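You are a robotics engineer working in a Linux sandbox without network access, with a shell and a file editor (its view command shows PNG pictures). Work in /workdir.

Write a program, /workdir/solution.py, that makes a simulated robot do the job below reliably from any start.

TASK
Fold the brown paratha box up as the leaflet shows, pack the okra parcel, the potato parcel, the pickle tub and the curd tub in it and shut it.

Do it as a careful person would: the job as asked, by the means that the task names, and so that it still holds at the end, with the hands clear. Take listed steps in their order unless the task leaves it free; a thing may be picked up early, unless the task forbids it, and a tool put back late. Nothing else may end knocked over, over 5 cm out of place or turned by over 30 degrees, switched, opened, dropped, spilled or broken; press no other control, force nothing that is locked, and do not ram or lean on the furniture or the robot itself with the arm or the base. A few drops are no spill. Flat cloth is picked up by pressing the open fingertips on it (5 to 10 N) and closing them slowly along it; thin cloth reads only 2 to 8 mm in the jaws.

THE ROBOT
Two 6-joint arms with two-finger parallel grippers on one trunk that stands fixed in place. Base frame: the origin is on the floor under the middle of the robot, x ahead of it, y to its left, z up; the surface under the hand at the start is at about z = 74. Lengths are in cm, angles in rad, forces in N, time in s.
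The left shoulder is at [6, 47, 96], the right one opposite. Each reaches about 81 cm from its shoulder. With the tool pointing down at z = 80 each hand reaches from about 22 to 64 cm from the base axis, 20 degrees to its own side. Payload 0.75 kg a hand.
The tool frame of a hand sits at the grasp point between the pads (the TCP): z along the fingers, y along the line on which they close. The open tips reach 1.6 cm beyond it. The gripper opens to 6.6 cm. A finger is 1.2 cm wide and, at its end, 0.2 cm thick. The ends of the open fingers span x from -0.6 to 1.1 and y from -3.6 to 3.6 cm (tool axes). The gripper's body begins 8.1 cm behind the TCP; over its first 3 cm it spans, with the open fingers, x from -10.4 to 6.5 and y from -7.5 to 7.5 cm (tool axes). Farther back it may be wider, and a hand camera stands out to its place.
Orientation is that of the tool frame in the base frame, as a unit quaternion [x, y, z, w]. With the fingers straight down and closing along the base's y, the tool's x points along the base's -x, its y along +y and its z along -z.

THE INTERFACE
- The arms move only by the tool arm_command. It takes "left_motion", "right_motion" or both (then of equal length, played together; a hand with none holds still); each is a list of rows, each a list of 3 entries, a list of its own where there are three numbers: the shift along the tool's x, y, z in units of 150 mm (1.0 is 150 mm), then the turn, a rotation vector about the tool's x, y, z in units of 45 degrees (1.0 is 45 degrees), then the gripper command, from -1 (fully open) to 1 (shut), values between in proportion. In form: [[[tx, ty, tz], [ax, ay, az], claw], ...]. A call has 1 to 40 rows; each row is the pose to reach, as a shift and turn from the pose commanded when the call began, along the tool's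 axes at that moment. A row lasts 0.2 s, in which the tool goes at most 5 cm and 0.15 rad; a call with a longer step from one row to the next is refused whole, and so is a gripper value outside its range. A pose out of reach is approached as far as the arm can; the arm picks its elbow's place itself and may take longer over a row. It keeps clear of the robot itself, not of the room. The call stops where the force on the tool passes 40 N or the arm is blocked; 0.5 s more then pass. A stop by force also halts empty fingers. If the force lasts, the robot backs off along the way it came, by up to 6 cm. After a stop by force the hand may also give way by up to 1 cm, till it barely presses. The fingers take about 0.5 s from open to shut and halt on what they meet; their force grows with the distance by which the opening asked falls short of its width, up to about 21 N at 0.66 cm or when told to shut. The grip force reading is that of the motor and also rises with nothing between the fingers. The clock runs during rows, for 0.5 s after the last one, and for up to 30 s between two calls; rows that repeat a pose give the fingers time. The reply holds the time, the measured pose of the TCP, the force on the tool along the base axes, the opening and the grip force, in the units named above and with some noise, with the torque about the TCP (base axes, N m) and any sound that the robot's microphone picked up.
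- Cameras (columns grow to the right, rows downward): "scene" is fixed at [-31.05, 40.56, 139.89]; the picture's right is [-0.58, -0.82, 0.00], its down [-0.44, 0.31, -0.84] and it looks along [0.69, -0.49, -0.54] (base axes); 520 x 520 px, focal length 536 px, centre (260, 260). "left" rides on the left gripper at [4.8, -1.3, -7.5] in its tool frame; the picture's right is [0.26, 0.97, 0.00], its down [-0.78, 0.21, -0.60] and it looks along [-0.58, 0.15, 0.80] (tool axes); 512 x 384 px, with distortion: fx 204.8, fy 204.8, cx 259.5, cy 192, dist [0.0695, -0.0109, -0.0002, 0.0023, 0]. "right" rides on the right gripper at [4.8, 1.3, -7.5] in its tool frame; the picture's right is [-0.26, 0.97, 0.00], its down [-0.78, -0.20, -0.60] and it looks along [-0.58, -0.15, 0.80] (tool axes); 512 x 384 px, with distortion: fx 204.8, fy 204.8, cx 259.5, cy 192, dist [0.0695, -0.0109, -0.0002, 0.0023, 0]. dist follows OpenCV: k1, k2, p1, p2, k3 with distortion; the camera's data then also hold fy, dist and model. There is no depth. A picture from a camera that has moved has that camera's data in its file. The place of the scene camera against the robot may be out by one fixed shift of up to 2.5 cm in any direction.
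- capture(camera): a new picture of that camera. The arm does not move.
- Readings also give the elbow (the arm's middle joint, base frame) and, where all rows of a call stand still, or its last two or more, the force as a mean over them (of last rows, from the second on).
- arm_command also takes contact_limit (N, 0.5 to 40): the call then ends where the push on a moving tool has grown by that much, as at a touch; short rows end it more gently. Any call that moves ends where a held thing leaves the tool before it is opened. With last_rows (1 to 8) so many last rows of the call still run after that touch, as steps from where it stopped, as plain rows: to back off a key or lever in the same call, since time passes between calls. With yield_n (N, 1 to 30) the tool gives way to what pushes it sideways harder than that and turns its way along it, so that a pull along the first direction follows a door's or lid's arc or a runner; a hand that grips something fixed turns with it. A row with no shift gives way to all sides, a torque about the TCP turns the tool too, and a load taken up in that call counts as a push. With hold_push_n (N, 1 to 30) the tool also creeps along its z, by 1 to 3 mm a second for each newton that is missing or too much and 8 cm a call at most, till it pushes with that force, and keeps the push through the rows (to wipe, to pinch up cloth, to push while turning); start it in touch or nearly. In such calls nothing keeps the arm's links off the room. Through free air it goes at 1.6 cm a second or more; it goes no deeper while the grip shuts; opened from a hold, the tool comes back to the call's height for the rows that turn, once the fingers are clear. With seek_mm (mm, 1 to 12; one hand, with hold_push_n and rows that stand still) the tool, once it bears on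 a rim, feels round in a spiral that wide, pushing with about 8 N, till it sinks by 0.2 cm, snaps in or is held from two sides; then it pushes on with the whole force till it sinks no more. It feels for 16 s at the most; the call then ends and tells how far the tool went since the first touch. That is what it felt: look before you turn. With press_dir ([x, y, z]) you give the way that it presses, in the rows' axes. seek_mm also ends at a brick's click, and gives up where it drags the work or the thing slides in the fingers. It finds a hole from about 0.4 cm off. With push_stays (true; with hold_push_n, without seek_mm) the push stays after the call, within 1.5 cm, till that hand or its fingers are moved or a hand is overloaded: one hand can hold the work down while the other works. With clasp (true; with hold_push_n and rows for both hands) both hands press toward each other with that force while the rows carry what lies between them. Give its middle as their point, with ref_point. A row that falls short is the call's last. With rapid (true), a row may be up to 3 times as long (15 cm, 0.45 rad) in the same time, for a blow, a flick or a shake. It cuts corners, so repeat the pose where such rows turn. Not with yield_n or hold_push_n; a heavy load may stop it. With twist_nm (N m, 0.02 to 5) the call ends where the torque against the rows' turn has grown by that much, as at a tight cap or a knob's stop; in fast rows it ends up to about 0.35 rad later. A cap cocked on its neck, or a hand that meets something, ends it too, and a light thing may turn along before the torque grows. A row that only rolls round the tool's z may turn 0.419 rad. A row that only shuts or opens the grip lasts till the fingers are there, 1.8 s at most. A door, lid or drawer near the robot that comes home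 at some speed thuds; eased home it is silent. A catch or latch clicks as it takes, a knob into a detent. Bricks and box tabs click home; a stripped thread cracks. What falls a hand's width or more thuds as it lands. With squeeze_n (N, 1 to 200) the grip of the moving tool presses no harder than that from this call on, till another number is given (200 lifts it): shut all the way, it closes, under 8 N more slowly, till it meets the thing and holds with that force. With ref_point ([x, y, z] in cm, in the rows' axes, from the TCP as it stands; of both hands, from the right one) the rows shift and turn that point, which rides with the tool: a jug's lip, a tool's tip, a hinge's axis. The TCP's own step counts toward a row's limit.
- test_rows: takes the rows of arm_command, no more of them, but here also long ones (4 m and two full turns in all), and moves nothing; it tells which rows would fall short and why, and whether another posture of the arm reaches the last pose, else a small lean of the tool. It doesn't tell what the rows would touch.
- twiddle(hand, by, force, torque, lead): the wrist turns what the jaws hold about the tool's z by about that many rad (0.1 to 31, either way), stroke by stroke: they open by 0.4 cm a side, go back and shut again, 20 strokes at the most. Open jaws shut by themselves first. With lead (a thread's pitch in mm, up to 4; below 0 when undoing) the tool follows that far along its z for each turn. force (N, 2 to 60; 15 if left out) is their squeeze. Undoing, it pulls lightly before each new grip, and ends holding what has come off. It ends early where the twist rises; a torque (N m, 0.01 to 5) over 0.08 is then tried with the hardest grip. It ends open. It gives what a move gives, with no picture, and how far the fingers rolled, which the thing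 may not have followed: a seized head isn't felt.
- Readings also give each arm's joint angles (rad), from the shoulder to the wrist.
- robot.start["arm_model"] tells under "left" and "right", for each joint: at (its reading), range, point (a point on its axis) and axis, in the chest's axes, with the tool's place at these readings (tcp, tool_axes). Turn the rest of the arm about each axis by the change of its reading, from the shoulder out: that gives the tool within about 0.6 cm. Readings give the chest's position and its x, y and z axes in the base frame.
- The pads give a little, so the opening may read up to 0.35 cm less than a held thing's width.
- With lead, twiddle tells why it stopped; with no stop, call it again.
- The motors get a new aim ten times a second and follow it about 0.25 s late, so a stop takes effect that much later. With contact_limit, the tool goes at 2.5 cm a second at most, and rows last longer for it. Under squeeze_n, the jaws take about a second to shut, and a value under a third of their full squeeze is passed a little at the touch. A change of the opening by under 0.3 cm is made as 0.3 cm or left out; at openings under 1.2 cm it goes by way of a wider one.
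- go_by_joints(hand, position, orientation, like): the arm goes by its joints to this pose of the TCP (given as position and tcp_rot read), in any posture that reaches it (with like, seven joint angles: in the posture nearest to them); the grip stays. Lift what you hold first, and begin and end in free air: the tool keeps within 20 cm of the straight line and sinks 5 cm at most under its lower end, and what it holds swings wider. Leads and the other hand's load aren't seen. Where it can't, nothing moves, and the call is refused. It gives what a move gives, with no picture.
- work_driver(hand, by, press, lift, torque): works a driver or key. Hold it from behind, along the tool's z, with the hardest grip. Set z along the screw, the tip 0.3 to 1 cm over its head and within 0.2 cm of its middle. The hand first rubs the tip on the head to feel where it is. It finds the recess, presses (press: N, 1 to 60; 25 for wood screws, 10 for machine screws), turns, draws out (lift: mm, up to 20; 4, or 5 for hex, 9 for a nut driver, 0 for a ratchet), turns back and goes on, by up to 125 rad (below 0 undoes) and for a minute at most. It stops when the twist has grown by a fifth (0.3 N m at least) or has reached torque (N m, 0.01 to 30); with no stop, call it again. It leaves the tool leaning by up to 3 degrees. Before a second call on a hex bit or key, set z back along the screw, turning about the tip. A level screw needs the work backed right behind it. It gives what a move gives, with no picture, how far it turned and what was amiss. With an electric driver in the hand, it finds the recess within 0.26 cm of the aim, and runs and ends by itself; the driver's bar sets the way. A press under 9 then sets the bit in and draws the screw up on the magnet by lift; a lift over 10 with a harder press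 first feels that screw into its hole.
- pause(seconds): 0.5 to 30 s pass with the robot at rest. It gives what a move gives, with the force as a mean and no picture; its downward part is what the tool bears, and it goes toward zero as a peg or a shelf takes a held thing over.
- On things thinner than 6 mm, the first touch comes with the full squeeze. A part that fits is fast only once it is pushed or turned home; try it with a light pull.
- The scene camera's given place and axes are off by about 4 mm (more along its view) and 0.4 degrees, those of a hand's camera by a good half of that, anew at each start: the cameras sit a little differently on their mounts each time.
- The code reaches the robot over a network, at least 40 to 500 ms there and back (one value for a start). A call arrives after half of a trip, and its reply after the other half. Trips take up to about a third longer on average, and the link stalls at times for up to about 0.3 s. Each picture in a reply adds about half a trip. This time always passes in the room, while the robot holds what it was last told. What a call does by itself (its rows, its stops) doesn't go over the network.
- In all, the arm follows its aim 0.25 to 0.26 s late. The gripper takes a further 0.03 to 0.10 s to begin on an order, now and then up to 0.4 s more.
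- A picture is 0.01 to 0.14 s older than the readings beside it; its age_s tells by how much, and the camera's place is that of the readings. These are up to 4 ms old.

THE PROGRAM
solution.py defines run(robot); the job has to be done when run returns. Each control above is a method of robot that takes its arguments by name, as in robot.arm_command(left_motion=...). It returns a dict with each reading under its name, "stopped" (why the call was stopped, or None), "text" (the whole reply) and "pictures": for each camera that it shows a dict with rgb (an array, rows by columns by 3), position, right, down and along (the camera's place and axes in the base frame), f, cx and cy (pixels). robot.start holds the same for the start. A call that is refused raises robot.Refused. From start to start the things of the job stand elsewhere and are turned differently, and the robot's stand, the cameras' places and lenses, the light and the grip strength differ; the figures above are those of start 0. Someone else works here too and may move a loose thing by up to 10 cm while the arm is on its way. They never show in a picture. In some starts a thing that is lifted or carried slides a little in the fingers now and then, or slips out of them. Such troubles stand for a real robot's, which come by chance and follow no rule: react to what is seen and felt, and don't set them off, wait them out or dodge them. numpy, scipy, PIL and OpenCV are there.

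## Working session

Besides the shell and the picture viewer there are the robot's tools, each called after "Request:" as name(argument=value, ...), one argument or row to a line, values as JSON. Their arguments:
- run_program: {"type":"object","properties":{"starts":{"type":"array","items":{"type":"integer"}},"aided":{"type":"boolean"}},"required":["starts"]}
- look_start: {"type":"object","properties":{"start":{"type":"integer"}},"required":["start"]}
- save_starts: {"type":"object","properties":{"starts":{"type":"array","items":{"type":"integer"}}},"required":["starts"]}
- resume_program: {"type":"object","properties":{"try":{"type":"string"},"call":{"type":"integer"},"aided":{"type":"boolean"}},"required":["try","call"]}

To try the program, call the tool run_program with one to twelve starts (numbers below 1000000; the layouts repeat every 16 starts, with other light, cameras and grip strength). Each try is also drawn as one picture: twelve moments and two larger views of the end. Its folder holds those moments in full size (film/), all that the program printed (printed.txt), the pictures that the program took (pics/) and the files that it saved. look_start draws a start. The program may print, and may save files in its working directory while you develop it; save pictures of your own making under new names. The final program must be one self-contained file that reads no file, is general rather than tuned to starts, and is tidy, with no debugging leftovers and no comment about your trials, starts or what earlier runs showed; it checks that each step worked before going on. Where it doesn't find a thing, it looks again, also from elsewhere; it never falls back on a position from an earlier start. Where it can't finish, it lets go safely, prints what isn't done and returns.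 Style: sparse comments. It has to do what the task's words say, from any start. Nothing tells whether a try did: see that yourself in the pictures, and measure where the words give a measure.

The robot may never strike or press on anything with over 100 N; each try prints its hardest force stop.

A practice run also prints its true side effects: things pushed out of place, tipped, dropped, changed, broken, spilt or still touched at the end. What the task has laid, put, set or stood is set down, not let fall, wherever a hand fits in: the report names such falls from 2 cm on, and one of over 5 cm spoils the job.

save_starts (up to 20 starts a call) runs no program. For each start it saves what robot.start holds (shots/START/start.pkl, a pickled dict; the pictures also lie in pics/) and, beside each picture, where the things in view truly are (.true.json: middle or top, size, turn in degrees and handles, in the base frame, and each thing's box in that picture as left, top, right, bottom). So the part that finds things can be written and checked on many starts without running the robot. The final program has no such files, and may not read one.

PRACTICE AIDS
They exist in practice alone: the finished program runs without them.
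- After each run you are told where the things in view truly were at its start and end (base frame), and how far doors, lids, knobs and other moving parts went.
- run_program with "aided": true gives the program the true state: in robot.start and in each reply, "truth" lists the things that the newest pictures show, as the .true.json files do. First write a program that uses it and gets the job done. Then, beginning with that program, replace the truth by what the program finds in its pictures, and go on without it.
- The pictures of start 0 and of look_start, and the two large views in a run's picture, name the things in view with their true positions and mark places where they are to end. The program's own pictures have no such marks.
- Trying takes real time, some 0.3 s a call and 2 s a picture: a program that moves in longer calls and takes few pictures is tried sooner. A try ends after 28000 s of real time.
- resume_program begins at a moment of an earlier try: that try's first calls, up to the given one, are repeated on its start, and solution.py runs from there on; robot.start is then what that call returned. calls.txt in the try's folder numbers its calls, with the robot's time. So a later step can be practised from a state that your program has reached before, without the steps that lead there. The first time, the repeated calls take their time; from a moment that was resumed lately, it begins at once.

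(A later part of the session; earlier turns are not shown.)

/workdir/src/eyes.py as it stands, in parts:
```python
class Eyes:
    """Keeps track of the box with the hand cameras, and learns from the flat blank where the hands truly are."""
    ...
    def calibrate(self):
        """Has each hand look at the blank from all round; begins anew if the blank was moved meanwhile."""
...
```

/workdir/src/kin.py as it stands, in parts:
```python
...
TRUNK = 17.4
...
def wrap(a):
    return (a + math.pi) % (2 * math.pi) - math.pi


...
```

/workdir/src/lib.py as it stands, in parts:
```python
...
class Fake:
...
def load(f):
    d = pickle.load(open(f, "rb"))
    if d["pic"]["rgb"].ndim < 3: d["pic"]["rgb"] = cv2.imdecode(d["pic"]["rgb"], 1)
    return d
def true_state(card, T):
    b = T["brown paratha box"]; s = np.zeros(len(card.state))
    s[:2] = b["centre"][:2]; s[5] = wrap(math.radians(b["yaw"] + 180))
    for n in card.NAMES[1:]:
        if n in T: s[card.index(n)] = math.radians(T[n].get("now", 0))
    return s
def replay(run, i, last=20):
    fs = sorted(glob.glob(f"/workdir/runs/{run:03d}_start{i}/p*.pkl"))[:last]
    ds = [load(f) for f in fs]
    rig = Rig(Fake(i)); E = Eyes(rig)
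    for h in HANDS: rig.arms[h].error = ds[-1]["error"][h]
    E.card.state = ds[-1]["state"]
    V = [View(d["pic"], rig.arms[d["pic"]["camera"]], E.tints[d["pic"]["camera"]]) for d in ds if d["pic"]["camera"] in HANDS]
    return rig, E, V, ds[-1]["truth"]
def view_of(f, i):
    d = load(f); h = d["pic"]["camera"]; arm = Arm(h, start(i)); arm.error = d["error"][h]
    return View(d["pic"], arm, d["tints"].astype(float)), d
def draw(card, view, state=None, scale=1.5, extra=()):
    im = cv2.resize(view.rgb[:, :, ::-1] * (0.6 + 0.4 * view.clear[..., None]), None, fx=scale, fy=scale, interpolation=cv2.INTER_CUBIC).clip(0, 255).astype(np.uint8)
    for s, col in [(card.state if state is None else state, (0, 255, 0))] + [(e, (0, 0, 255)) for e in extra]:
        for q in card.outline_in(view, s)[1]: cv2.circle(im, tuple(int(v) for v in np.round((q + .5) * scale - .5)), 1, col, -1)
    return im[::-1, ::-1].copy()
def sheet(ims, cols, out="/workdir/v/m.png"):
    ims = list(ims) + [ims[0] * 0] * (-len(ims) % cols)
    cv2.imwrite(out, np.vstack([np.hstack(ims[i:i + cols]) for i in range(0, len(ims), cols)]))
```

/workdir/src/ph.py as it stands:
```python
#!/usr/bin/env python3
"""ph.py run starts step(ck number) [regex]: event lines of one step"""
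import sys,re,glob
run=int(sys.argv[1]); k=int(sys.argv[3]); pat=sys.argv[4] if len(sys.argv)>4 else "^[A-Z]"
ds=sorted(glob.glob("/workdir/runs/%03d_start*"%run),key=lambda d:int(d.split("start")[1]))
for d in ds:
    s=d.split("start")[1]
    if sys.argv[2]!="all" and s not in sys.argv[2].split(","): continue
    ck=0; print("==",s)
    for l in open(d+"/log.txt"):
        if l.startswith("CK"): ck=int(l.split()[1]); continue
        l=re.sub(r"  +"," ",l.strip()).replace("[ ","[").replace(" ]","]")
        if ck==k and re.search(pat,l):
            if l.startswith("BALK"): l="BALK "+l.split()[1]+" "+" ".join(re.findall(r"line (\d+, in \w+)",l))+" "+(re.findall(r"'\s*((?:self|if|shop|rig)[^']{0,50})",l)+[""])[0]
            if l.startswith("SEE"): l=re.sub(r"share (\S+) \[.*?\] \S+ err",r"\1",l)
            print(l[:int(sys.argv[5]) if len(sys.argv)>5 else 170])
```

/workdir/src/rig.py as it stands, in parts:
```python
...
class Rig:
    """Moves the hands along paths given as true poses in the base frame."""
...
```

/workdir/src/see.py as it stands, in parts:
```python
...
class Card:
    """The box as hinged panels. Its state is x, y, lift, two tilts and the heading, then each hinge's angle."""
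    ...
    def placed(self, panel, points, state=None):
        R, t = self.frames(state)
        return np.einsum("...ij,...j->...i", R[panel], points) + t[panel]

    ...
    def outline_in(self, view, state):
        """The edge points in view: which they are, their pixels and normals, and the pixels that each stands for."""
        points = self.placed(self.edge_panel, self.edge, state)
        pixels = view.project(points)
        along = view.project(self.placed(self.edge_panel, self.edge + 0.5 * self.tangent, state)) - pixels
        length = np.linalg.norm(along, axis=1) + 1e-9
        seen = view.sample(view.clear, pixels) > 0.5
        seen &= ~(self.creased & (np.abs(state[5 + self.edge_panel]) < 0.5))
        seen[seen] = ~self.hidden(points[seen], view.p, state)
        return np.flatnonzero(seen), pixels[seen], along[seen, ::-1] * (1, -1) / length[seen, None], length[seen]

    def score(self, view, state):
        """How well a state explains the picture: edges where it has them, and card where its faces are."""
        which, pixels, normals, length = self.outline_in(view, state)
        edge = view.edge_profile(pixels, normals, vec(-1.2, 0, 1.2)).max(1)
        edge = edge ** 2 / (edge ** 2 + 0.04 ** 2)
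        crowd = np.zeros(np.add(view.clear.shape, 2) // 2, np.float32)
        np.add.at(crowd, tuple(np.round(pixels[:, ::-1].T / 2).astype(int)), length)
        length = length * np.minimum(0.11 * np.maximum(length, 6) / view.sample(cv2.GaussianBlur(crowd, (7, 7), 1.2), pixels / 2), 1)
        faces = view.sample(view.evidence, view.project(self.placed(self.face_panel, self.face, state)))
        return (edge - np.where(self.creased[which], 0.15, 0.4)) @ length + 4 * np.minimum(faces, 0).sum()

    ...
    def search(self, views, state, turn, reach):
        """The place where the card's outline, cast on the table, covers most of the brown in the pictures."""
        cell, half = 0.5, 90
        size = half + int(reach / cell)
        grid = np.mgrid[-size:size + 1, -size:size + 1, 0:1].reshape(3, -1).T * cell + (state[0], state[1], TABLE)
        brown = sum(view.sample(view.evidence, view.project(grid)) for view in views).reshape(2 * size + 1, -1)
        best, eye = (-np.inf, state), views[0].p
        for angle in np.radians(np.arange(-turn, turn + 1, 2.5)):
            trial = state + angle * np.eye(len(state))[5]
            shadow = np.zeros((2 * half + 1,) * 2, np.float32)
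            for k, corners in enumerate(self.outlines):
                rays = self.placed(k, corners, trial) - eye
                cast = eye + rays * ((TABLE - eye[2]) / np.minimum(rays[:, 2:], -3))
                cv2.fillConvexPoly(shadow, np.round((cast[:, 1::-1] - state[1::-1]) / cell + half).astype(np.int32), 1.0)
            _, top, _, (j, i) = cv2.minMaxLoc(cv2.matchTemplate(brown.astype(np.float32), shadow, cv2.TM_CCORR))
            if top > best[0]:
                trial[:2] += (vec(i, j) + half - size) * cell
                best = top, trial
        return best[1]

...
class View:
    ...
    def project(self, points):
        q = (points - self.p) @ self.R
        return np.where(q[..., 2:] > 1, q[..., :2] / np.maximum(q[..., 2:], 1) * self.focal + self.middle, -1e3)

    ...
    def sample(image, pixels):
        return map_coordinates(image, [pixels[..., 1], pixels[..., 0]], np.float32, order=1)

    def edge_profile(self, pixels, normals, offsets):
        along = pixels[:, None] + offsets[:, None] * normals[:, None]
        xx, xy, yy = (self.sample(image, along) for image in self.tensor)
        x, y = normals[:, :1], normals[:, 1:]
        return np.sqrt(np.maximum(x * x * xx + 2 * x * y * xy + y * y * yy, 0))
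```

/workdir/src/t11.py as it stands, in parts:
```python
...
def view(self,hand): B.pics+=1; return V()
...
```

```bash
cd /workdir/src; ./ph.py 65 all 5 '^(BALK|SEE|PLAN|FAIL)' 150 | cut -c1-150 | awk '/^==/{n=0} n++<9'
```

```text
== 0
PLAN 365 roll the front wall over and latch it here (-33, 12) slack -2.8 room 3.4 -> [36. -15.5 -28.08] (0, 0, 1)
SEE 367 r 0.77 [0.38 -0.1] 0.6 ls=90/73
SEE 379 r 1.00 [0.32 -0.17] 0.4 fw=22/12 ls=88/86 lfe=68/63
SEE 386 l 0.95 [0.59 0.32] 1.3 fw=15/12
BALK 402 1271, in do 1250, in follow self.follow([self.rolling(k, angle) for angle in angle
PLAN 406 roll the front wall over and latch it here (-25, 12) slack 0.2 room 3.6
SEE 408 r 0.78 [0.86 0.26] 0.1 fw=48/48 ls=86/80 lfe=68/79 lbe=72/63 rs=74/80
SEE 416 l 0.89 [0.65 0.05] 1.7 fw=48/48 ls=86/80 lfe=68/79 lbe=72/63
== 2
PLAN 317 roll the front wall over and latch it here (-25, 12) slack -5.6 room -0.5 -> [33. -20. 0.] (0, 0, 1)
SEE 319 r 0.86 [0.6 -0.23] 0.8 rs=90/78
SEE 331 r 0.79 [0.59 0.09] -0.6 fw=27/15 ls=83/83 rs=90/78
PLAN 331 roll the front wall over and latch it here (-33, 12) slack -0.3 room 1.2 -> [33. -20. 0.] (0, 0, 1)
SEE 333 r 0.87 [0.52 0.1] 0.2 fw=26/15 rs=90/78
SEE 344 r 0.82 [0.57 0.09] -0.5 fw=26/15 ls=84/83 rs=89/78
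SEE 351 l 0.92 [0.32 0.44] 0.2 fw=18/15 rs=90/78
SEE 396 r 0.78 [0.59 0.2] -0.2 fw=48/8 wt=28/0 rs=89/79
== 3
PLAN 564 roll the front wall over and latch it here (-25, 12) slack -8.0 room 2.9 -> [34. -35. -8.02] (0, 0, 1)
SEE 566 r 0.88 [-0.11 -0.53] -1.3 fw=3/0 rs=84/67 rbe=-1/-8
PLAN 575 roll the front wall over and latch it here (-25, 12) slack -2.0 room 3.4 -> [34. -35. -8.02] (0, 0, 1)
SEE 577 r 0.87 [0. -0.58] -0.6 ls=90/89 rs=84/67 rbe=-1/-8
PLAN 583 roll the front wall over and latch it here (-25, 12) slack -2.0 room 3.4 -> [34. -35. -8.02] (0, 0, 1)
SEE 585 r 0.87 [0. -0.55] 0.2 ls=90/89 rs=84/67 rbe=-1/-8
FAIL 593 roll Trouble('there is no place for the box at which the hands reach to roll the front wall over and latch it')
BALK 593 996, in carry_out 981, in approach 
== 4
PLAN 403 roll the front wall over and latch it here (-33, 12) slack -2.9 room 9.1 -> [37. -17. -32.09] (0, 0, 1)
SEE 405 r 0.88 [-0.52 -0.66] 0.4 rs=96/78
SEE 416 r 0.76 [-0.36 -0.55] -1.0 fw=27/15 ls=83/83 rs=96/78
SEE 422 l 0.92 [-0.42 -0.34] 0.2 fw=15/15 rs=97/78
SEE 467 r 1.00 [-0.45 -0.46] -0.6 fw=90/90
== 5
PLAN 349 roll the front wall over and latch it here (-33, 12) slack -3.9 room 9.7 -> [36. -18.5 -24.07] (0, 0, 1)
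SEE 351 r 0.88 [0.06 -0.55] 1.3 rs=97/65
SEE 362 r 0.76 [0.02 -0.4] -0.0 fw=24/16 ls=84/83 rs=97/65
SEE 369 l 0.88 [-0.01 0.09] 0.9 fw=17/16 rs=95/65
BALK 386 1271, in do 1250, in follow self.follow([self.rolling(k, angle) for angle in angle
PLAN 390 roll the front wall over and latch it here (-25, 12) slack 0.4 room 2.1
SEE 392 r 0.70 [0.07 -0.81] -0.1 fw=48/50 lfe=70/79 lbe=78/70 rs=95/75
SEE 394 r 0.82 [0.22 -0.76] 0.5 fw=48/50 lfe=70/79 lbe=77/70 rs=96/75
== 6
PLAN 428 roll the front wall over and latch it here (-25, 12) slack -3.2 room 3.0 -> [36. -17. -32.09] (0, 0, 1)
SEE 430 r 1.00 [-0.24 -0.36] -0.2 ls=75/69
SEE 439 r 0.99 [-0.17 -0.32] -0.7 fw=24/15 ls=80/77
SEE 444 l 0.97 [0.03 -0.11] -0.1 fw=16/15
BALK 463 1271, in do 1250, in follow self.follow([self.rolling(k, angle) for angle in angle
PLAN 467 roll the front wall over and latch it here (-25, 0) slack 2.0 room 3.4
SEE 469 r 0.95 [0.01 -0.18] -1.2 fw=48/49 lfe=67/76
SEE 475 l 0.94 [0.11 -0.16] 0.2 fw=49/49 lfe=67/76
== 7
PLAN 354 roll the front wall over and latch it here (-33, 12) slack -4.3 room 8.3 -> [35. -20. -28.08] (0, 0, 1)
SEE 356 r 1.00 [-0.28 -0.32] 0.3
SEE 367 r 0.99 [-0.29 -0.27] -0.6 fw=26/14 ls=81/79
SEE 374 l 0.95 [-0.17 0.04] -0.2 fw=16/14
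BALK 392 1271, in do 1250, in follow self.follow([self.rolling(k, angle) for angle in angle
PLAN 396 roll the front wall over and latch it here (-25, 12) slack -0.1 room 2.8 -> [35. -20. -28.08] (0, 0, 1)
SEE 399 r 0.95 [-0.28 -0.37] -0.2 fw=49/49 lfe=65/76
SEE 407 r 0.96 [-0.04 -0.27] -0.9 ls=82/78 lfe=65/77
== 8
PLAN 378 roll the front wall over and latch it here (-15, 12) slack -3.2 room 11.1 -> [37. -18.5 -24.07] (0, 0, 1)
SEE 380 r 0.99 [0.1 -0.24] 1.1 ls=79/73
SEE 392 r 0.94 [0. -0.17] -0.7 fw=27/14 ls=87/86
SEE 398 l 0.94 [0.17 0.24] 0.6 fw=17/14
BALK 414 1271, in do 1250, in follow self.follow([self.rolling(k, angle) for angle in angle
PLAN 418 roll the front wall over and latch it here (-25, 12) slack 0.4 room 5.3
SEE 420 r 0.86 [0.24 -0.26] 0.1 fw=48/47 ls=86/80 lfe=68/78
SEE 426 l 0.90 [0.31 0.13] 1.5 fw=48/47 ls=86/80 lfe=68/78
== 9
== 10
PLAN 332 roll the front wall over and latch it here (-15, 12) slack -3.0 room 5.8 -> [37. -18.5 -24.07] (0, 0, 1)
SEE 334 r 0.87 [0.5 -0.05] 0.8 ls=71/65 rs=85/78
SEE 343 r 1.00 [0.02 0.5] 0.4 fw=23/15 ls=78/83 rs=84/78
SEE 349 l 0.87 [0.13 0.57] 0.0 fw=19/15 rs=84/78
BALK 362 1271, in do 1250, in follow self.follow([self.rolling(k, angle) for angle in angle
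PLAN 366 roll the front wall over and latch it here (-25, 12) slack 1.0 room 5.3
SEE 368 r 0.76 [0.58 0.2] -0.6 fw=48/41 rs=84/78
SEE 373 l 0.82 [0.73 0.62] 0.8 fw=44/41
== 11
PLAN 346 roll the front wall over and latch it here (-15, 12) slack -2.3 room 8.0 -> [37. -17. -28.08] (0, 0, 1)
SEE 348 r 0.99 [0.04 -0.28] 1.1
SEE 357 r 0.98 [-0.04 -0.31] -0.1 fw=24/16 ls=82/82
SEE 362 l 0.94 [0.18 0.12] 0.7 fw=17/16
BALK 379 1271, in do 1250, in follow self.follow([self.rolling(k, angle) for angle in angle
PLAN 383 roll the front wall over and latch it here (-25, 12) slack 0.2 room 4.5
SEE 385 r 0.85 [0.58 0.18] -0.7 fw=48/49 lfe=69/78 lbe=73/64 rs=71/78
SEE 391 l 0.87 [0.33 -0.08] 1.0 fw=49/49 lfe=69/78 lbe=73/64 rs=73/78
== 13
PLAN 419 roll the front wall over and latch it here (-15, 12) slack -2.4 room 7.2 -> [37. -18.5 -28.08] (0, 0, 1)
SEE 421 r 0.89 [0.8 0.13] 1.3 ls=79/73 rs=89/78
SEE 431 r 0.99 [0.22 0.72] 1.5 fw=25/13 ls=79/83 rs=86/78
SEE 437 l 0.89 [0.48 0.81] 1.2 fw=15/13 rs=85/78
SEE 484 r 0.75 [0.87 0.38] 0.0 fw=48/51 ls=79/85 lfe=68/84 rfe=76/87
PLAN 484 roll the front wall over and latch it here (-25, 12) slack 1.1 room 5.3
SEE 490 l 0.94 [0.6 0.55] 0.6 fw=50/51 lfe=68/84 rfe=76/86
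BALK 497 1267, in do 1250, in follow self.follow([k.pose(1, *self.under(angle), np.interp(a
```

```bash
cd /workdir/src; ./lg.py 65 4 422 462 fw,wt,iw,lfe,rfe,ls,rs | cut -c1-170; echo; ./lg.py 65 7 374 392 fw,wt,iw,lfe,rfe,ls,rs | cut -c1-170
```

```text
SEE 422 l share 0.92 [ 36.98 -16.84] -31 err [-0.42 -0.34] 0.2 fw=15/15 rs=97/78
423 l8 -1.7,16.9,9.2 e-0.1,-0.2,-0.5 F0,0,2 g6.59/0  | 37.4,-16.5 -31 fw=15 iw=88 lfe=71 ls=83 rfe=76 rs=78 wt=1
424 l4 -1.5,12.8,3.5 e0.0,-0.3,-0.4 F-5,1,3 g6.59/0  | 37.4,-16.5 -31 fw=15 iw=88 lfe=71 ls=83 rfe=76 rs=78 wt=1
425 l1 -1.6,13.2,3.3 e0.0,0.0,-0.6 F7,-2,-2 g6.59/0  | 37.4,-16.5 -31 fw=15 iw=88 lfe=71 ls=83 rfe=76 rs=78 wt=1
426 l1 -1.8,13.2,3.5 e-0.2,0.1,-0.4 F7,-2,-4 g6.59/0  | 37.4,-16.5 -31 fw=15 iw=88 lfe=71 ls=83 rfe=76 rs=78 wt=1
427 l1 -1.7,13.3,3.6 e-0.1,0.1,-0.3 F5,-2,-4 g6.59/0  | 37.4,-16.5 -31 fw=15 iw=88 lfe=71 ls=83 rfe=76 rs=78 wt=1
428 l6 -1.6,12.4,5.2 e-0.0,0.4,0.1 F1,-1,-4 g6.59/0  | 37.4,-16.5 -31 fw=27 iw=88 lfe=71 ls=82 rfe=76 rs=78 wt=1
429 l6 -1.5,11.1,6.7 e0.0,0.8,-0.1 F1,0,-4 g6.59/0  | 37.4,-16.5 -31 fw=47 iw=88 lfe=76 ls=76 rfe=77 rs=78 wt=1
430 l4 -1.5,9.8,7.7 e0.1,1.0,-0.0 F5,-1,-2 g6.59/0  | 37.4,-16.5 -31 fw=69 iw=87 lfe=83 ls=74 rfe=84 rs=78 wt=1
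431 l2 -1.6,9.3,8.1 e-0.0,1.1,0.2 F0,1,0 g6.59/0  | 37.4,-16.5 -31 fw=77 iw=82 lfe=90 ls=74 rfe=87 rs=78
432 l1 -1.5,8.9,8.3 e0.0,1.0,0.5 F-6,4,2 g6.59/0  | 37.4,-16.5 -31 fw=82 iw=80 lfe=96 ls=75 rfe=88 rs=78
433 l1 -1.4,8.6,8.4 e0.1,0.9,0.8 F-7,3,2 g6.59/0  | 37.4,-16.5 -31 fw=86 iw=78 lfe=100 ls=75 rfe=91 rs=79
434 l1 -1.2,8.5,8.4 e0.3,0.8,1.0 F-6,3,3 g6.59/0  | 37.4,-16.5 -31 fw=88 iw=78 lfe=102 ls=75 rfe=92 rs=79
435 l3 -1.0,8.7,8.1 e0.6,0.6,1.3 F1,2,1 g5.51/0  | 37.4,-16.5 -31 fw=89 iw=76 lfe=100 ls=76 rfe=90 rs=80
436 l2 -1.2,8.8,6.8 e0.3,0.6,0.9 F-3,3,4 g4.46/1  | 37.4,-16.5 -31 fw=88 iw=79 lfe=97 ls=78 rfe=89 rs=81
437 l1 -1.2,8.6,6.6 e0.4,0.4,0.9 F-6,2,5 g4.54/2  | 37.4,-16.5 -31 fw=90 iw=80 lfe=99 ls=79 rfe=91 rs=81
438 l1 -1.3,8.4,6.5 e0.4,0.3,1.1 F-5,3,6 g4.5/1  | 37.5,-16.5 -31 fw=91 iw=82 lfe=101 ls=80 rfe=92 rs=81
439 l1 -1.3,8.4,6.3 e0.4,0.1,1.3 F-7,3,7 g4.5/2  | 37.5,-16.5 -31 fw=91 iw=84 lfe=101 ls=80 rfe=93 rs=81 wt=1
440 l1 -1.4,8.4,5.9 e0.3,0.1,1.1 F-4,2,5 g4.5/2  | 37.5,-16.5 -31 fw=90 iw=92 lfe=99 ls=82 rfe=90 rs=82 wt=2
441 l2 -1.2,8.3,5.7 e0.4,-0.1,1.6 F-9,4,10 g4.5/1  | 37.5,-16.5 -31 fw=91 iw=93 lfe=100 ls=84 rfe=91 rs=82 wt=4
442 l2 -1.3,8.4,5.0 e0.3,0.0,1.5 F-4,2,7 g4.03/1  | 37.5,-16.5 -31 fw=90 iw=106 lfe=90 ls=85 rfe=90 rs=83 wt=7
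443 l3 -1.3,8.5,4.4 e0.3,0.0,1.6 F-6,4,9 g3.56/3  | 37.5,-16.5 -31 fw=90 iw=114 lfe=91 ls=85 rfe=90 rs=84 wt=12
444 l3 -1.5,8.5,3.5 e0.1,-0.0,1.2 F0,1,1 g2.92/2 STOP3:held | 37.5,-16.5 -31 fw=90 iw=118 lfe=90 ls=86 rfe=90 rs=86 wt=26
445 l1 -1.6,8.6,3.2 e0.0,0.1,0.9 F5,-2,3 g2.74/2  | 37.5,-16.5 -31 fw=90 iw=124 lfe=90 ls=87 rfe=90 rs=87 wt=25
446 l3 -1.8,8.8,3.2 e-0.2,0.1,1.1 F-3,1,-0 g1.87/1 STOP3:held | 37.5,-16.5 -31 fw=90 iw=127 lfe=90 ls=88 rfe=90 rs=88 wt=34
447 l1 -1.8,8.9,3.0 e-0.2,0.1,1.0 F-6,4,4 g1.87/2  | 37.5,-16.5 -31 fw=90 iw=128 lfe=90 ls=88 rfe=90 rs=88 wt=33
448 l3 -1.8,9.3,2.8 e-0.1,0.1,0.9 F-3,2,0 g0.83/5 STOP3:held | 37.5,-16.6 -31 fw=90 iw=126 lfe=90 ls=88 rfe=90 rs=88 wt=50
449 l1 -1.8,9.3,2.8 e-0.1,0.1,0.9 F-3,2,1 g0.83/4  | 37.5,-16.6 -31 fw=90 iw=126 lfe=90 ls=88 rfe=90 rs=88 wt=51
450 l1 -1.7,9.2,2.8 e-0.2,-0.0,0.9 F-5,3,3 g0.65/5  | 37.5,-16.5 -30 fw=90 iw=125 lfe=90 ls=88 rfe=90 rs=88 wt=54
451 l3 -1.7,9.1,3.8 e-0.2,-0.1,1.0 F-8,5,-1 g0.65/5  | 37.5,-16.5 -30 3 fw=90 iw=125 lfe=90 ls=88 rfe=90 rs=88 wt=54
452 r10 7.9,9.2,9.7 e0.3,0.6,1.9 F-5,-9,0 g0.0/23  | 37.5,-16.6 -30 2 fw=90 iw=125 lfe=90 ls=88 rfe=90 rs=88 wt=55
453 r1 7.9,9.2,8.2 e0.4,0.6,0.5 F3,5,1 g0.0/24  | 37.5,-16.6 -30 2 fw=90 iw=125 lfe=90 ls=88 rfe=90 rs=88 wt=55
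454 r1 7.6,8.7,7.6 e-0.1,-0.2,-0.1 F5,11,-2 g0.0/23  | 37.2,-16.6 -31 1 fw=90 iw=125 lfe=90 ls=88 rfe=90 rs=88 wt=55
455 r1 7.5,8.8,7.6 e-0.1,-0.0,-0.2 F6,9,-2 g0.0/23  | 37.3,-16.6 -31 2 fw=90 iw=125 lfe=90 ls=88 rfe=90 rs=88 wt=55
456 r2 7.9,8.9,6.9 e0.1,-0.0,0.1 F4,5,3 g0.0/24  | 37.1,-16.6 -31 5 fw=90 iw=125 lfe=90 ls=88 rfe=90 rs=88 wt=55
457 r2 7.9,8.9,6.9 e0.1,-0.0,0.1 F2,3,11 g0.0/23  | 37.1,-16.6 -31 5 fw=90 iw=125 lfe=90 ls=88 rfe=90 rs=88 wt=55
458 r2 7.8,8.9,6.8 e0.0,-0.0,-0.0 F5,8,22 g0.0/23  | 37.1,-16.6 -31 4 fw=90 iw=123 lfe=90 ls=88 rfe=90 rs=88 wt=57
459 r2 7.7,8.9,6.7 e-0.1,-0.1,-0.1 F-3,-3,25 g0.0/23  | 37.1,-16.6 -31 3 fw=90 iw=116 lfe=90 ls=88 rfe=90 rs=88 wt=64
460 r2 7.6,8.9,6.5 e-0.2,-0.2,-0.4 F3,6,30 g0.0/23  | 37.0,-16.6 -31 2 fw=90 iw=94 lfe=90 ls=89 rfe=90 rs=89 wt=86
461 r2 7.5,8.8,6.3 e-0.4,-0.2,-0.5 F5,10,37 g0.0/24 heard: click, click  | 37.0,-16.6 -31 fw=90 iw=92 lfe=90 ls=89 rfe=90 rs=89 wt=88
462 r3 7.6,9.1,10.7 e-0.1,-0.0,0.3 F1,-0,-3 g0.0/24  | 37.0,-16.6 -32 fw=90 iw=92 lfe=90 ls=89 rfe=90 rs=89 wt=88

SEE 374 l share 0.95 [ 35.43 -19.46] -28 err [-0.17 0.04] -0.2 fw=16/14
375 l7 -1.9,17.6,9.3 e-0.5,-0.0,-0.4 F1,-0,1 g6.6/0  | 35.6,-19.5 -28 fw=14 iw=82 lfe=63 ls=79 rfe=80 rs=77 wt=1
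376 l4 -1.7,13.4,3.8 e-0.3,-0.1,-0.1 F-5,2,3 g6.6/0  | 35.6,-19.5 -28 fw=14 iw=82 lfe=63 ls=79 rfe=80 rs=77 wt=1
377 l1 -1.7,13.6,3.8 e-0.3,-0.0,-0.1 F-6,2,2 g6.6/0  | 35.6,-19.5 -28 fw=14 iw=82 lfe=63 ls=79 rfe=80 rs=77 wt=1
378 l1 -1.4,13.6,3.9 e0.0,0.0,-0.0 F-5,2,3 g6.6/0  | 35.6,-19.5 -28 fw=14 iw=82 lfe=63 ls=79 rfe=80 rs=77 wt=1 MOVED curd tub [41.6, 3.0, 75.8] y-179 t0
379 l6 -1.5,12.9,4.0 e-0.1,0.5,-1.1 F0,1,-3 g6.6/0  | 35.6,-19.5 -28 fw=17 iw=82 lfe=63 ls=79 rfe=80 rs=77 wt=1
380 l7 -1.4,11.6,5.9 e0.1,0.9,-1.2 F-0,1,-3 g6.6/0  | 35.6,-19.5 -28 fw=42 iw=82 lfe=68 ls=71 rfe=80 rs=77 wt=1
381 l5 -1.2,10.4,7.0 e0.3,1.2,-1.3 F5,-1,-5 g6.6/0  | 35.6,-19.5 -28 fw=62 iw=82 lfe=77 ls=68 rfe=82 rs=77 wt=1
382 l2 -1.1,9.9,7.4 e0.4,1.3,-1.4 F0,1,-5 g6.6/0  | 35.6,-19.5 -28 fw=69 iw=78 lfe=81 ls=68 rfe=84 rs=77
383 l2 -1.1,9.3,8.1 e0.4,1.1,-1.0 F-2,2,-3 g6.6/0  | 35.6,-19.5 -28 fw=80 iw=73 lfe=94 ls=68 rfe=87 rs=77
384 l1 -1.0,9.2,8.2 e0.4,1.2,-0.8 F-0,2,-1 g6.6/0  | 35.6,-19.5 -28 fw=82 iw=73 lfe=96 ls=69 rfe=88 rs=77
385 l1 -0.9,9.0,8.4 e0.6,1.1,-0.5 F-6,4,0 g6.6/0  | 35.6,-19.5 -28 fw=85 iw=71 lfe=99 ls=69 rfe=90 rs=77
386 l3 -0.8,9.1,8.2 e0.7,0.8,-0.1 F-1,1,2 g5.55/0  | 35.6,-19.5 -28 fw=87 iw=70 lfe=102 ls=69 rfe=93 rs=77
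387 l2 -0.8,9.4,7.7 e0.7,1.0,0.2 F-5,4,7 g4.44/0  | 35.6,-19.5 -28 fw=84 iw=70 lfe=97 ls=70 rfe=88 rs=77
388 l1 -0.9,9.1,7.2 e0.6,0.9,0.0 F-4,3,6 g4.56/1  | 35.6,-19.5 -28 fw=86 iw=74 lfe=101 ls=72 rfe=91 rs=78 wt=1
389 l1 -1.0,8.9,7.0 e0.5,0.6,0.1 F-4,3,6 g4.56/2  | 35.6,-19.5 -28 fw=88 iw=75 lfe=106 ls=73 rfe=95 rs=78 wt=1
390 l1 -1.0,8.8,6.9 e0.4,0.4,0.3 F-3,1,7 g4.59/2  | 35.6,-19.5 -28 fw=89 iw=76 lfe=108 ls=73 rfe=96 rs=78 wt=1
391 l1 -1.0,8.6,6.8 e0.5,0.1,0.5 F-2,1,6 g4.61/3  | 35.6,-19.5 -28 fw=91 iw=77 lfe=111 ls=74 rfe=99 rs=79 wt=1
392 l2 -1.1,8.5,6.6 e0.4,-0.3,1.0 F-5,2,10 g4.47/3  | 35.6,-19.5 -28 fw=92 iw=78 lfe=114 ls=75 rfe=102 rs=79 wt=1
BALK 392 [' File "solution.py", line 1271, in do', ' self.follow([self.rolling(k, angle) for angle in angles], (k.out,), push=-3 * UP)', ' ~~~~~~~~~~~
```

```bash
cd /workdir/runs/065_start7; ls | grep -v '^p0' | head -30; ls pics | head -5; ls pics | wc -l; head -c 900 calls.txt; echo; sed -n '379,380p' calls.txt | cut -c1-600; ls -la /workdir/runs/065_start7/film
```

```text
calls.txt
ck1.pkl
ck10.pkl
ck11.pkl
ck2.pkl
ck3.pkl
ck4.pkl
ck5.pkl
ck6.pkl
ck7.pkl
ck8.pkl
ck9.pkl
film
film.png
log.txt
pics
printed.txt
solution.py
000_left.json
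000_left.png
000_right.json
000_right.png
000_scene.json
206
1 0.1 s capture
2 0.2 s capture
3 2.9 s arm_command
4 4.3 s arm_command
5 4.3 s capture
6 6.7 s arm_command
7 6.8 s capture
8 11.0 s arm_command
9 11.1 s capture
10 17.5 s arm_command
11 17.6 s capture
12 21.4 s arm_command
13 21.4 s capture
14 27.9 s arm_command
15 27.9 s capture
16 31.1 s arm_command
17 31.2 s capture
18 34.0 s arm_command
19 34.1 s capture
20 36.7 s arm_command
21 36.8 s capture
22 38.8 s arm_command
23 41.5 s arm_command
24 41.6 s capture
25 45.3 s arm_command
26 45.4 s capture
27 47.3 s arm_command
28 47.4 s capture
29 49.1 s arm_command
30 49.2 s capture
31 55.5 s arm_command
32 55.6 s capture
33 57.5 s arm_command
34 57.6 s capture
35 59.0 s arm_command
36 59.1 s capture
37 61.1 s arm_command
38 61.2 s capture
39 64.5 s arm_command
40 64.5 s capture
41 67.5 s arm_command
42 70.1 s arm_command
43 70.2 s capture
44 71.8 s arm_command
45 72.6 s arm_command
46 73.4 s 
379 566.7 s arm_command
380 568.7 s arm_command
total 2152
drwxr-xr-x 2 agent agent   4096 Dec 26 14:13 .
drwxr-xr-x 4 agent agent   4096 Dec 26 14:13 ..
-rw-r--r-- 1 agent agent 192949 Jan  1  1970 00_0s.png
-rw-r--r-- 1 agent agent 183626 Jan  1  1970 01_47s.png
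-rw-r--r-- 1 agent agent 178641 Jan  1  1970 02_96s.png
-rw-r--r-- 1 agent agent 175874 Jan  1  1970 03_137s.png
-rw-r--r-- 1 agent agent 179741 Jan  1  1970 04_193s.png
-rw-r--r-- 1 agent agent 178387 Jan  1  1970 05_269s.png
-rw-r--r-- 1 agent agent 183576 Jan  1  1970 06_417s.png
-rw-r--r-- 1 agent agent 176500 Jan  1  1970 07_573s.png
-rw-r--r-- 1 agent agent 174815 Jan  1  1970 08_711s.png
-rw-r--r-- 1 agent agent 179046 Jan  1  1970 09_831s.png
-rw-r--r-- 1 agent agent 177683 Jan  1  1970 10_1026s.png
-rw-r--r-- 1 agent agent 194197 Jan  1  1970 11_1149s.png
```

```bash
cd /workdir/src; grep -E '^(CAL|FAIL|SEE)' ../runs/065_start9/log.txt | cut -c1-120 | tr '\n' ';'; echo; ./ph.py 65 all 0 '^(CAL|SEE)' | tr '\n' ';' | sed 's/==/\n==/g' | cut -c1-260
cat > t12.py <<'EOF'
from lib import *
run,i=int(sys.argv[1]),int(sys.argv[2]); ims=[]
for n in sys.argv[3].split(","):
    f=sorted(glob.glob(f"/workdir/runs/{run:03d}_start{i}/p*.pkl"),key=lambda f:abs(int(f[-8:-4])-int(n)))[0]
    v,d=view_of(f,i); c=Card(); c.state=d["state"]
    im=draw(c,v,true_state(c,d["truth"]),float(sys.argv[5]) if len(sys.argv)>5 else 1.0,[c.state]); cv2.putText(im,f[-8:-4],(5,20),0,0.6,(255,255,0),2); ims.append(im)
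sheet(ims,int(sys.argv[4]) if len(sys.argv)>4 else 3)
EOF
python3 t12.py 65 9 5,7,9,11,13,15,17,19,21
```

```text
CAL no sighting 21;CAL no sighting 26;CAL no sighting 28;CAL no sighting 32;CAL no sighting 34;CAL 36 11 False worst 12.6 prior 9.7;CAL no sighting 38;CAL 40 11 False worst 14.4 prior 12.8;CAL no sighting 66;CAL no sighting 68;CAL no sighting 72;CAL no sighting 74;CAL 76 12 False worst 13.0 prior 10.3;CAL 78 12 False worst 15.9 prior 16.3;CAL no sighting 80;CAL no sighting 93;CAL 101 8 False worst 8.4 prior 1.2;CAL no sighting 106;CAL no sighting 108;CAL no sighting 112;CAL no sighting 114;CAL 116 10 False worst 12.8 prior 9.7;CAL no sighting 118;CAL 120 10 False worst 14.9 prior 14.6;FAIL 120 survey Trouble('the hand cameras did not see the blank well enough');

== 0;CAL 36 16 True worst 5.1 prior 2.9;CAL 38 17 True worst 5.3 prior 2.3;CAL 40 18 True worst 5.3 prior 2.6;SEE 40 calibrated [30.49 -18.75] -36 err [0.29 0.05] 0.7;
== 2;CAL 36 16 True worst 3.8 prior 3.1;CAL 38 17 True worst 3.8 prior 3.1;CAL 40 18 True worst 3.8 prior 3.1;SEE 40 calibrated [35.12 -37.05] 3 err [0.42 0.05] 0.2;
== 3;CAL 36 16 True worst 3.6 prior 2.3;CAL 38 17 True worst 3.6 prior 2.2;CAL 40 18 True worst 3.6 prior 2.4;SEE 40 calibrated [36.35 -30.23] 13 err [-0.05 -0.63] -1.1;
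== 4;CAL 36 16 True worst 5.3 prior 2.5;CAL 38 17 True worst 5.3 prior 2.5;CAL 40 18 True worst 5.3 prior 2.5;SEE 40 calibrated [42.9 -26.11] -6 err [-0.7 -0.51] -0.7;
== 5;CAL 36 16 True worst 3.6 prior 2.1;CAL 38 17 True worst 3.6 prior 2.1;CAL 40 18 True worst 3.6 prior 2.3;SEE 40 calibrated [49.78 -27.38] 9 err [0.08 -0.18] 0.2;
== 6;CAL 36 16 True worst 6.0 prior 2.5;CAL 38 17 True worst 6.0 prior 2.4;CAL 40 18 True worst 6.0 prior 2.4;SEE 40 calibrated [38.37 -13.23] -8 err [-0.23 -0.23] -0.6;
== 7;CAL 36 16 True worst 5.3 prior 2.5;CAL 38 17 True worst 5.3 prior 2.2;CAL 40 18 True worst 5.3 prior 2.1;SEE 40 calibrated [33.43 -26.05] -25 err [-0.37 -0.05] 0.1;
== 8;CAL 36 16 True worst 4.8 prior 2.4;CAL 38 17 True worst 4.8 prior 2.3;CAL 40 18 True worst 4.8 prior 2.3;SEE 40 calibrated [42.34 -11.52] -16 err [-0.16 -0.02] 0.4;
== 9;CAL no sighting 21;CAL no sighting 26;CAL no sighting 28;CAL no sighting 32;CAL no sighting 34;CAL 36 11 False worst 12.6 prior 9.7;CAL no sighting 38;CAL 40 11 False worst 14.4 prior 12.8;CAL no sighting 66;CAL no sighting 68;CAL no sighting 72;CAL no si
== 10;CAL 36 16 True worst 7.7 prior 4.4;CAL 38 17 False worst 9.6 prior 5.0;CAL 40 17 False worst 9.3 prior 4.5;SEE 40 calibrated [33.55 -27.28] -28 err [0.35 0.32] 0.2;
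== 11;CAL 36 16 True worst 5.6 prior 1.8;CAL 38 17 True worst 5.6 prior 1.8;CAL 40 18 True worst 5.6 prior 1.7;SEE 40 calibrated [41.83 -17.56] 1 err [-0.07 -0.06] -0.0;
== 13;CAL 36 16 True worst 3.9 prior 2.9;CAL 38 17 True worst 3.9 prior 2.9;CAL 40 18 True worst 3.9 prior 2.9;SEE 40 calibrated [39.82 -15.18] 10 err [0.52 0.52] -0.0;
```

View /workdir/v/m.png

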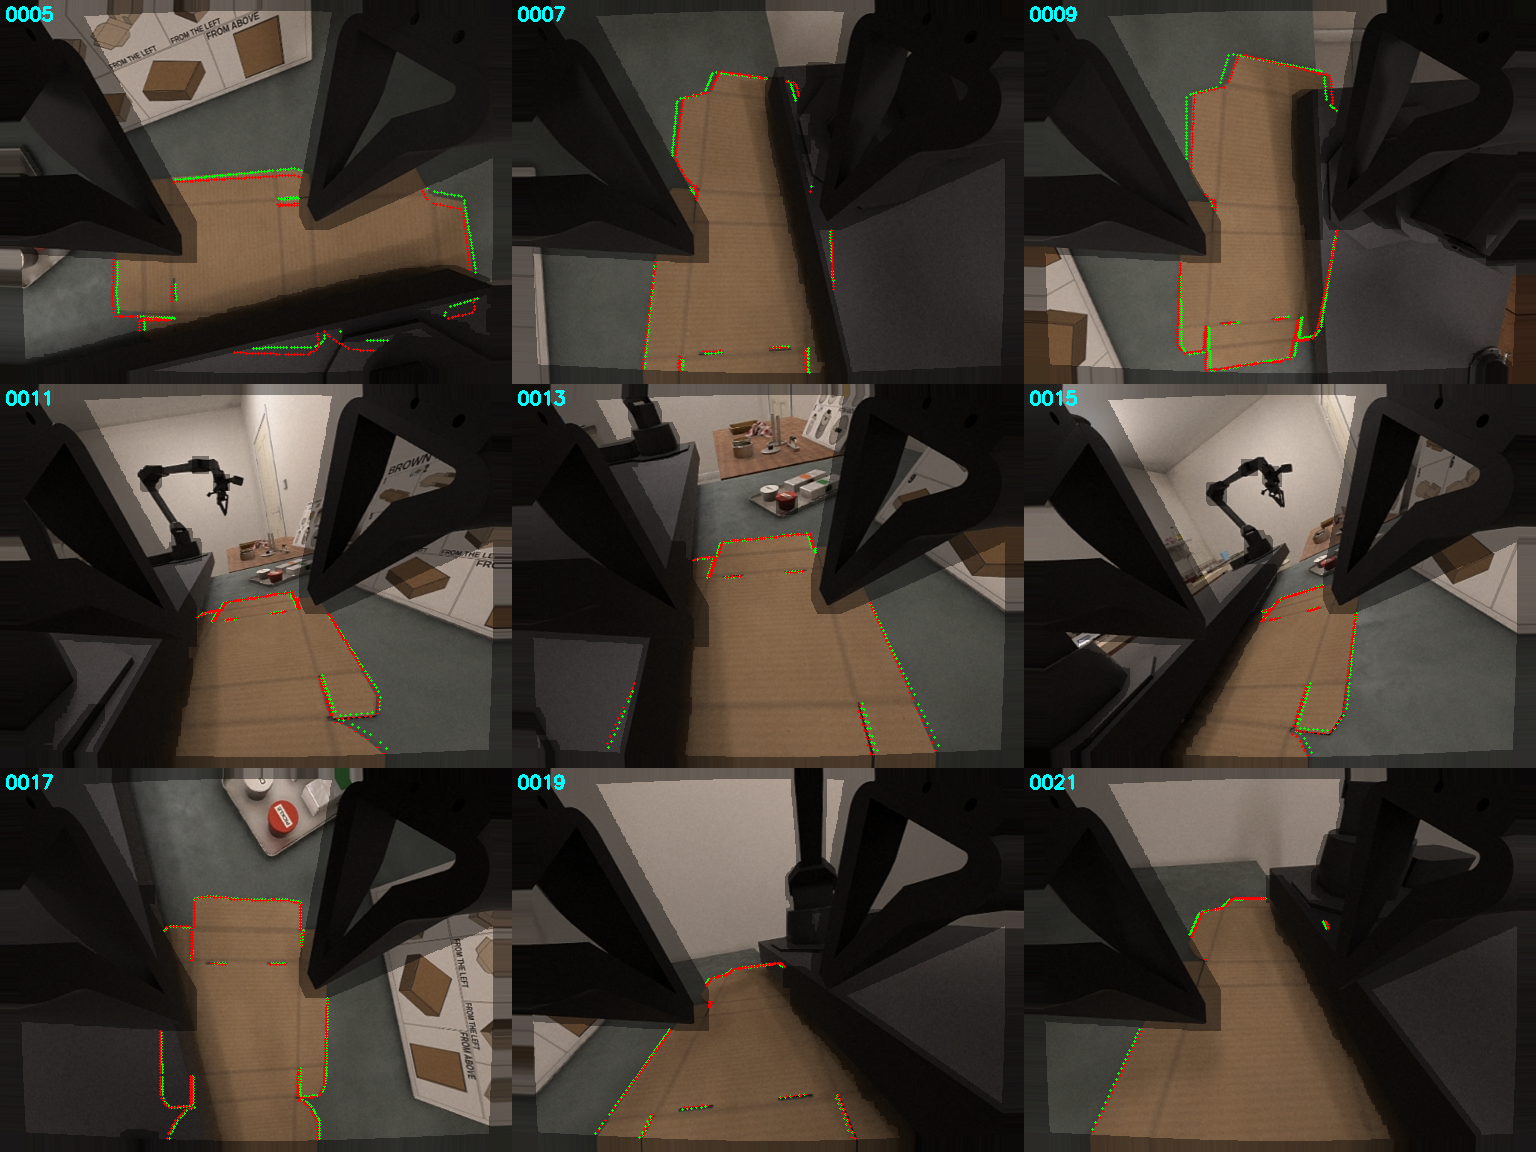

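```bash
cd /workdir/src; python3 t12.py 65 9 24,26,28,30,32,34,36,38,40 3 0.8
```

```text
(no output)
```

View /workdir/v/m.png

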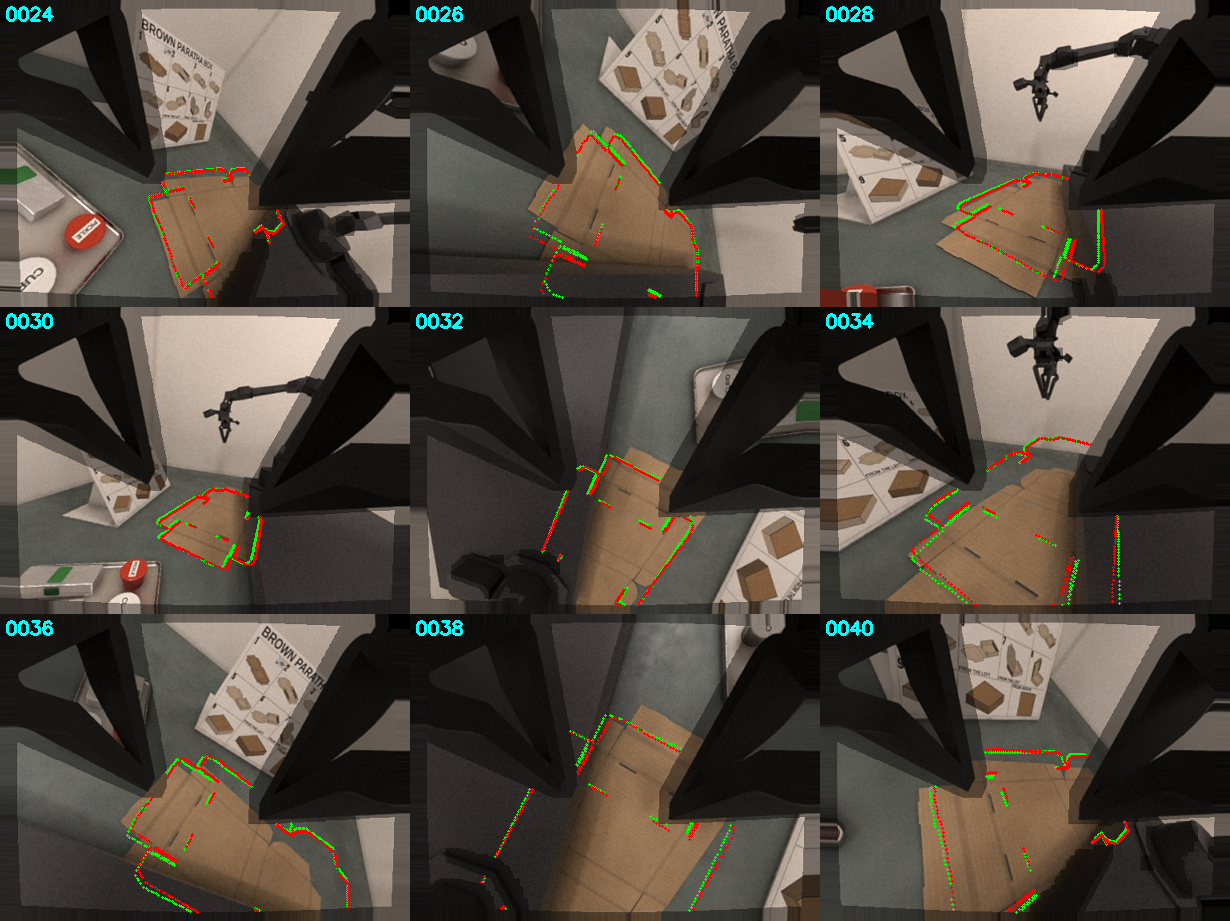

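```bash
cd /workdir/src; python3 - <<'EOF'
s=open('see.py').read()
s=s.replace("seen = view.sample(view.clear, pixels) > 0.5\n","seen = (view.sample(view.clear, pixels) > 0.5) & (points[:, 0] > TRUNK + 0.5)\n")
s=s.replace('''        faces = view.sample(view.evidence, view.project(self.placed(self.face_panel, self.face, state)))
''','''        faces = view.card_at(self.placed(self.face_panel, self.face, state))
''')
s=s.replace("brown = sum(view.sample(view.evidence, view.project(grid)) for view in views)","brown = sum(view.card_at(grid) for view in views)")
s=s.replace('''    def edge_profile(self''','''    def card_at(self, points):
        """1 where card is seen, -1 where something else is, and 0 where the robot is in the way."""
        return self.sample(self.evidence, self.project(points)) * (points[..., 0] > TRUNK + 0.5)

    def edge_profile(self''')
open('see.py','w').write(s)
EOF
cat > t1.py <<'EOF'
from lib import *
run=int(sys.argv[1])
for i in map(int,sys.argv[2].split(',')):
    ds=[load(f) for f in sorted(glob.glob(f"/workdir/runs/{run:03d}_start{i}/p*.pkl"))[:20]]
    rig=Rig(Fake(i)); E=Eyes(rig); it=iter(ds); out=[]
    rig.look=lambda h: next(it)["pic"]; rig.fly=rig.park=lambda *a,**k: True
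    E.stations=lambda h,n:[(0,0)]*9
    _s=E.sighting
    def sg(v):
        s=_s(v); out.append("+" if s else "-"); return s
    E.sighting=sg
    _a=E.adjust
    def ad(S):
        r=_a(S); out.append("" if r is True or (isinstance(r,list) and len(r)==len(S)) else "x"); return r
    E.adjust=ad
    t=time.time()
    try: E.calibrate(); ok="ok"
    except StopIteration: ok="FAILED"
    e=E.card.state-true_state(E.card,ds[-1]["truth"])
    print(i,ok,"".join(out),np.array(E.misfits).round(0).astype(int),"err",e[:2],"%.1f"%math.degrees(wrap(e[5])),"%.0fs"%(time.time()-t))
EOF
python3 t1.py 65 9,10,0,6,4
```

```text
9 ok +x+x+x+x+x+x+x+x-+x+x+x+x+x+x+x+x+x [2 3 3 3 3 4 4 3 4 3 3 2 3 3 4 3 3 2] err [-0.09 -0.33] -1.1 5s
10 ok +x+x+x+x+x+x+x+x+x+x+x+x+x+x+x+x+x+x [4 6 3 4 3 3 5 6 4 5 4 8 9 3 6 5 5 6] err [0.35 0.31] 0.3 5s
0 ok +x+x+x+x+x+x+x+x+x+x+x+x+x+x+x+x+x+x [3 3 2 4 3 1 3 3 2 2 4 3 2 3 2 5 4 4 3] err [0.33 0.05] 0.8 5s
6 ok +x+x+x+x+x+x+x+x+x+x+x+x+x+x+x+x+x+x [2 5 3 2 3 3 2 3 3 6 4 6 4 5 3 2 3 3 3] err [-0.23 -0.23] -0.6 5s
4 ok +x+x+x+x+x+x+x+x+x+x+x+x+x+x+x+x+x+x [3 3 5 5 4 2 2 4 4 3 2 2 3 3 3 4 4 2 3] err [-0.7  -0.51] -0.7 5s
```

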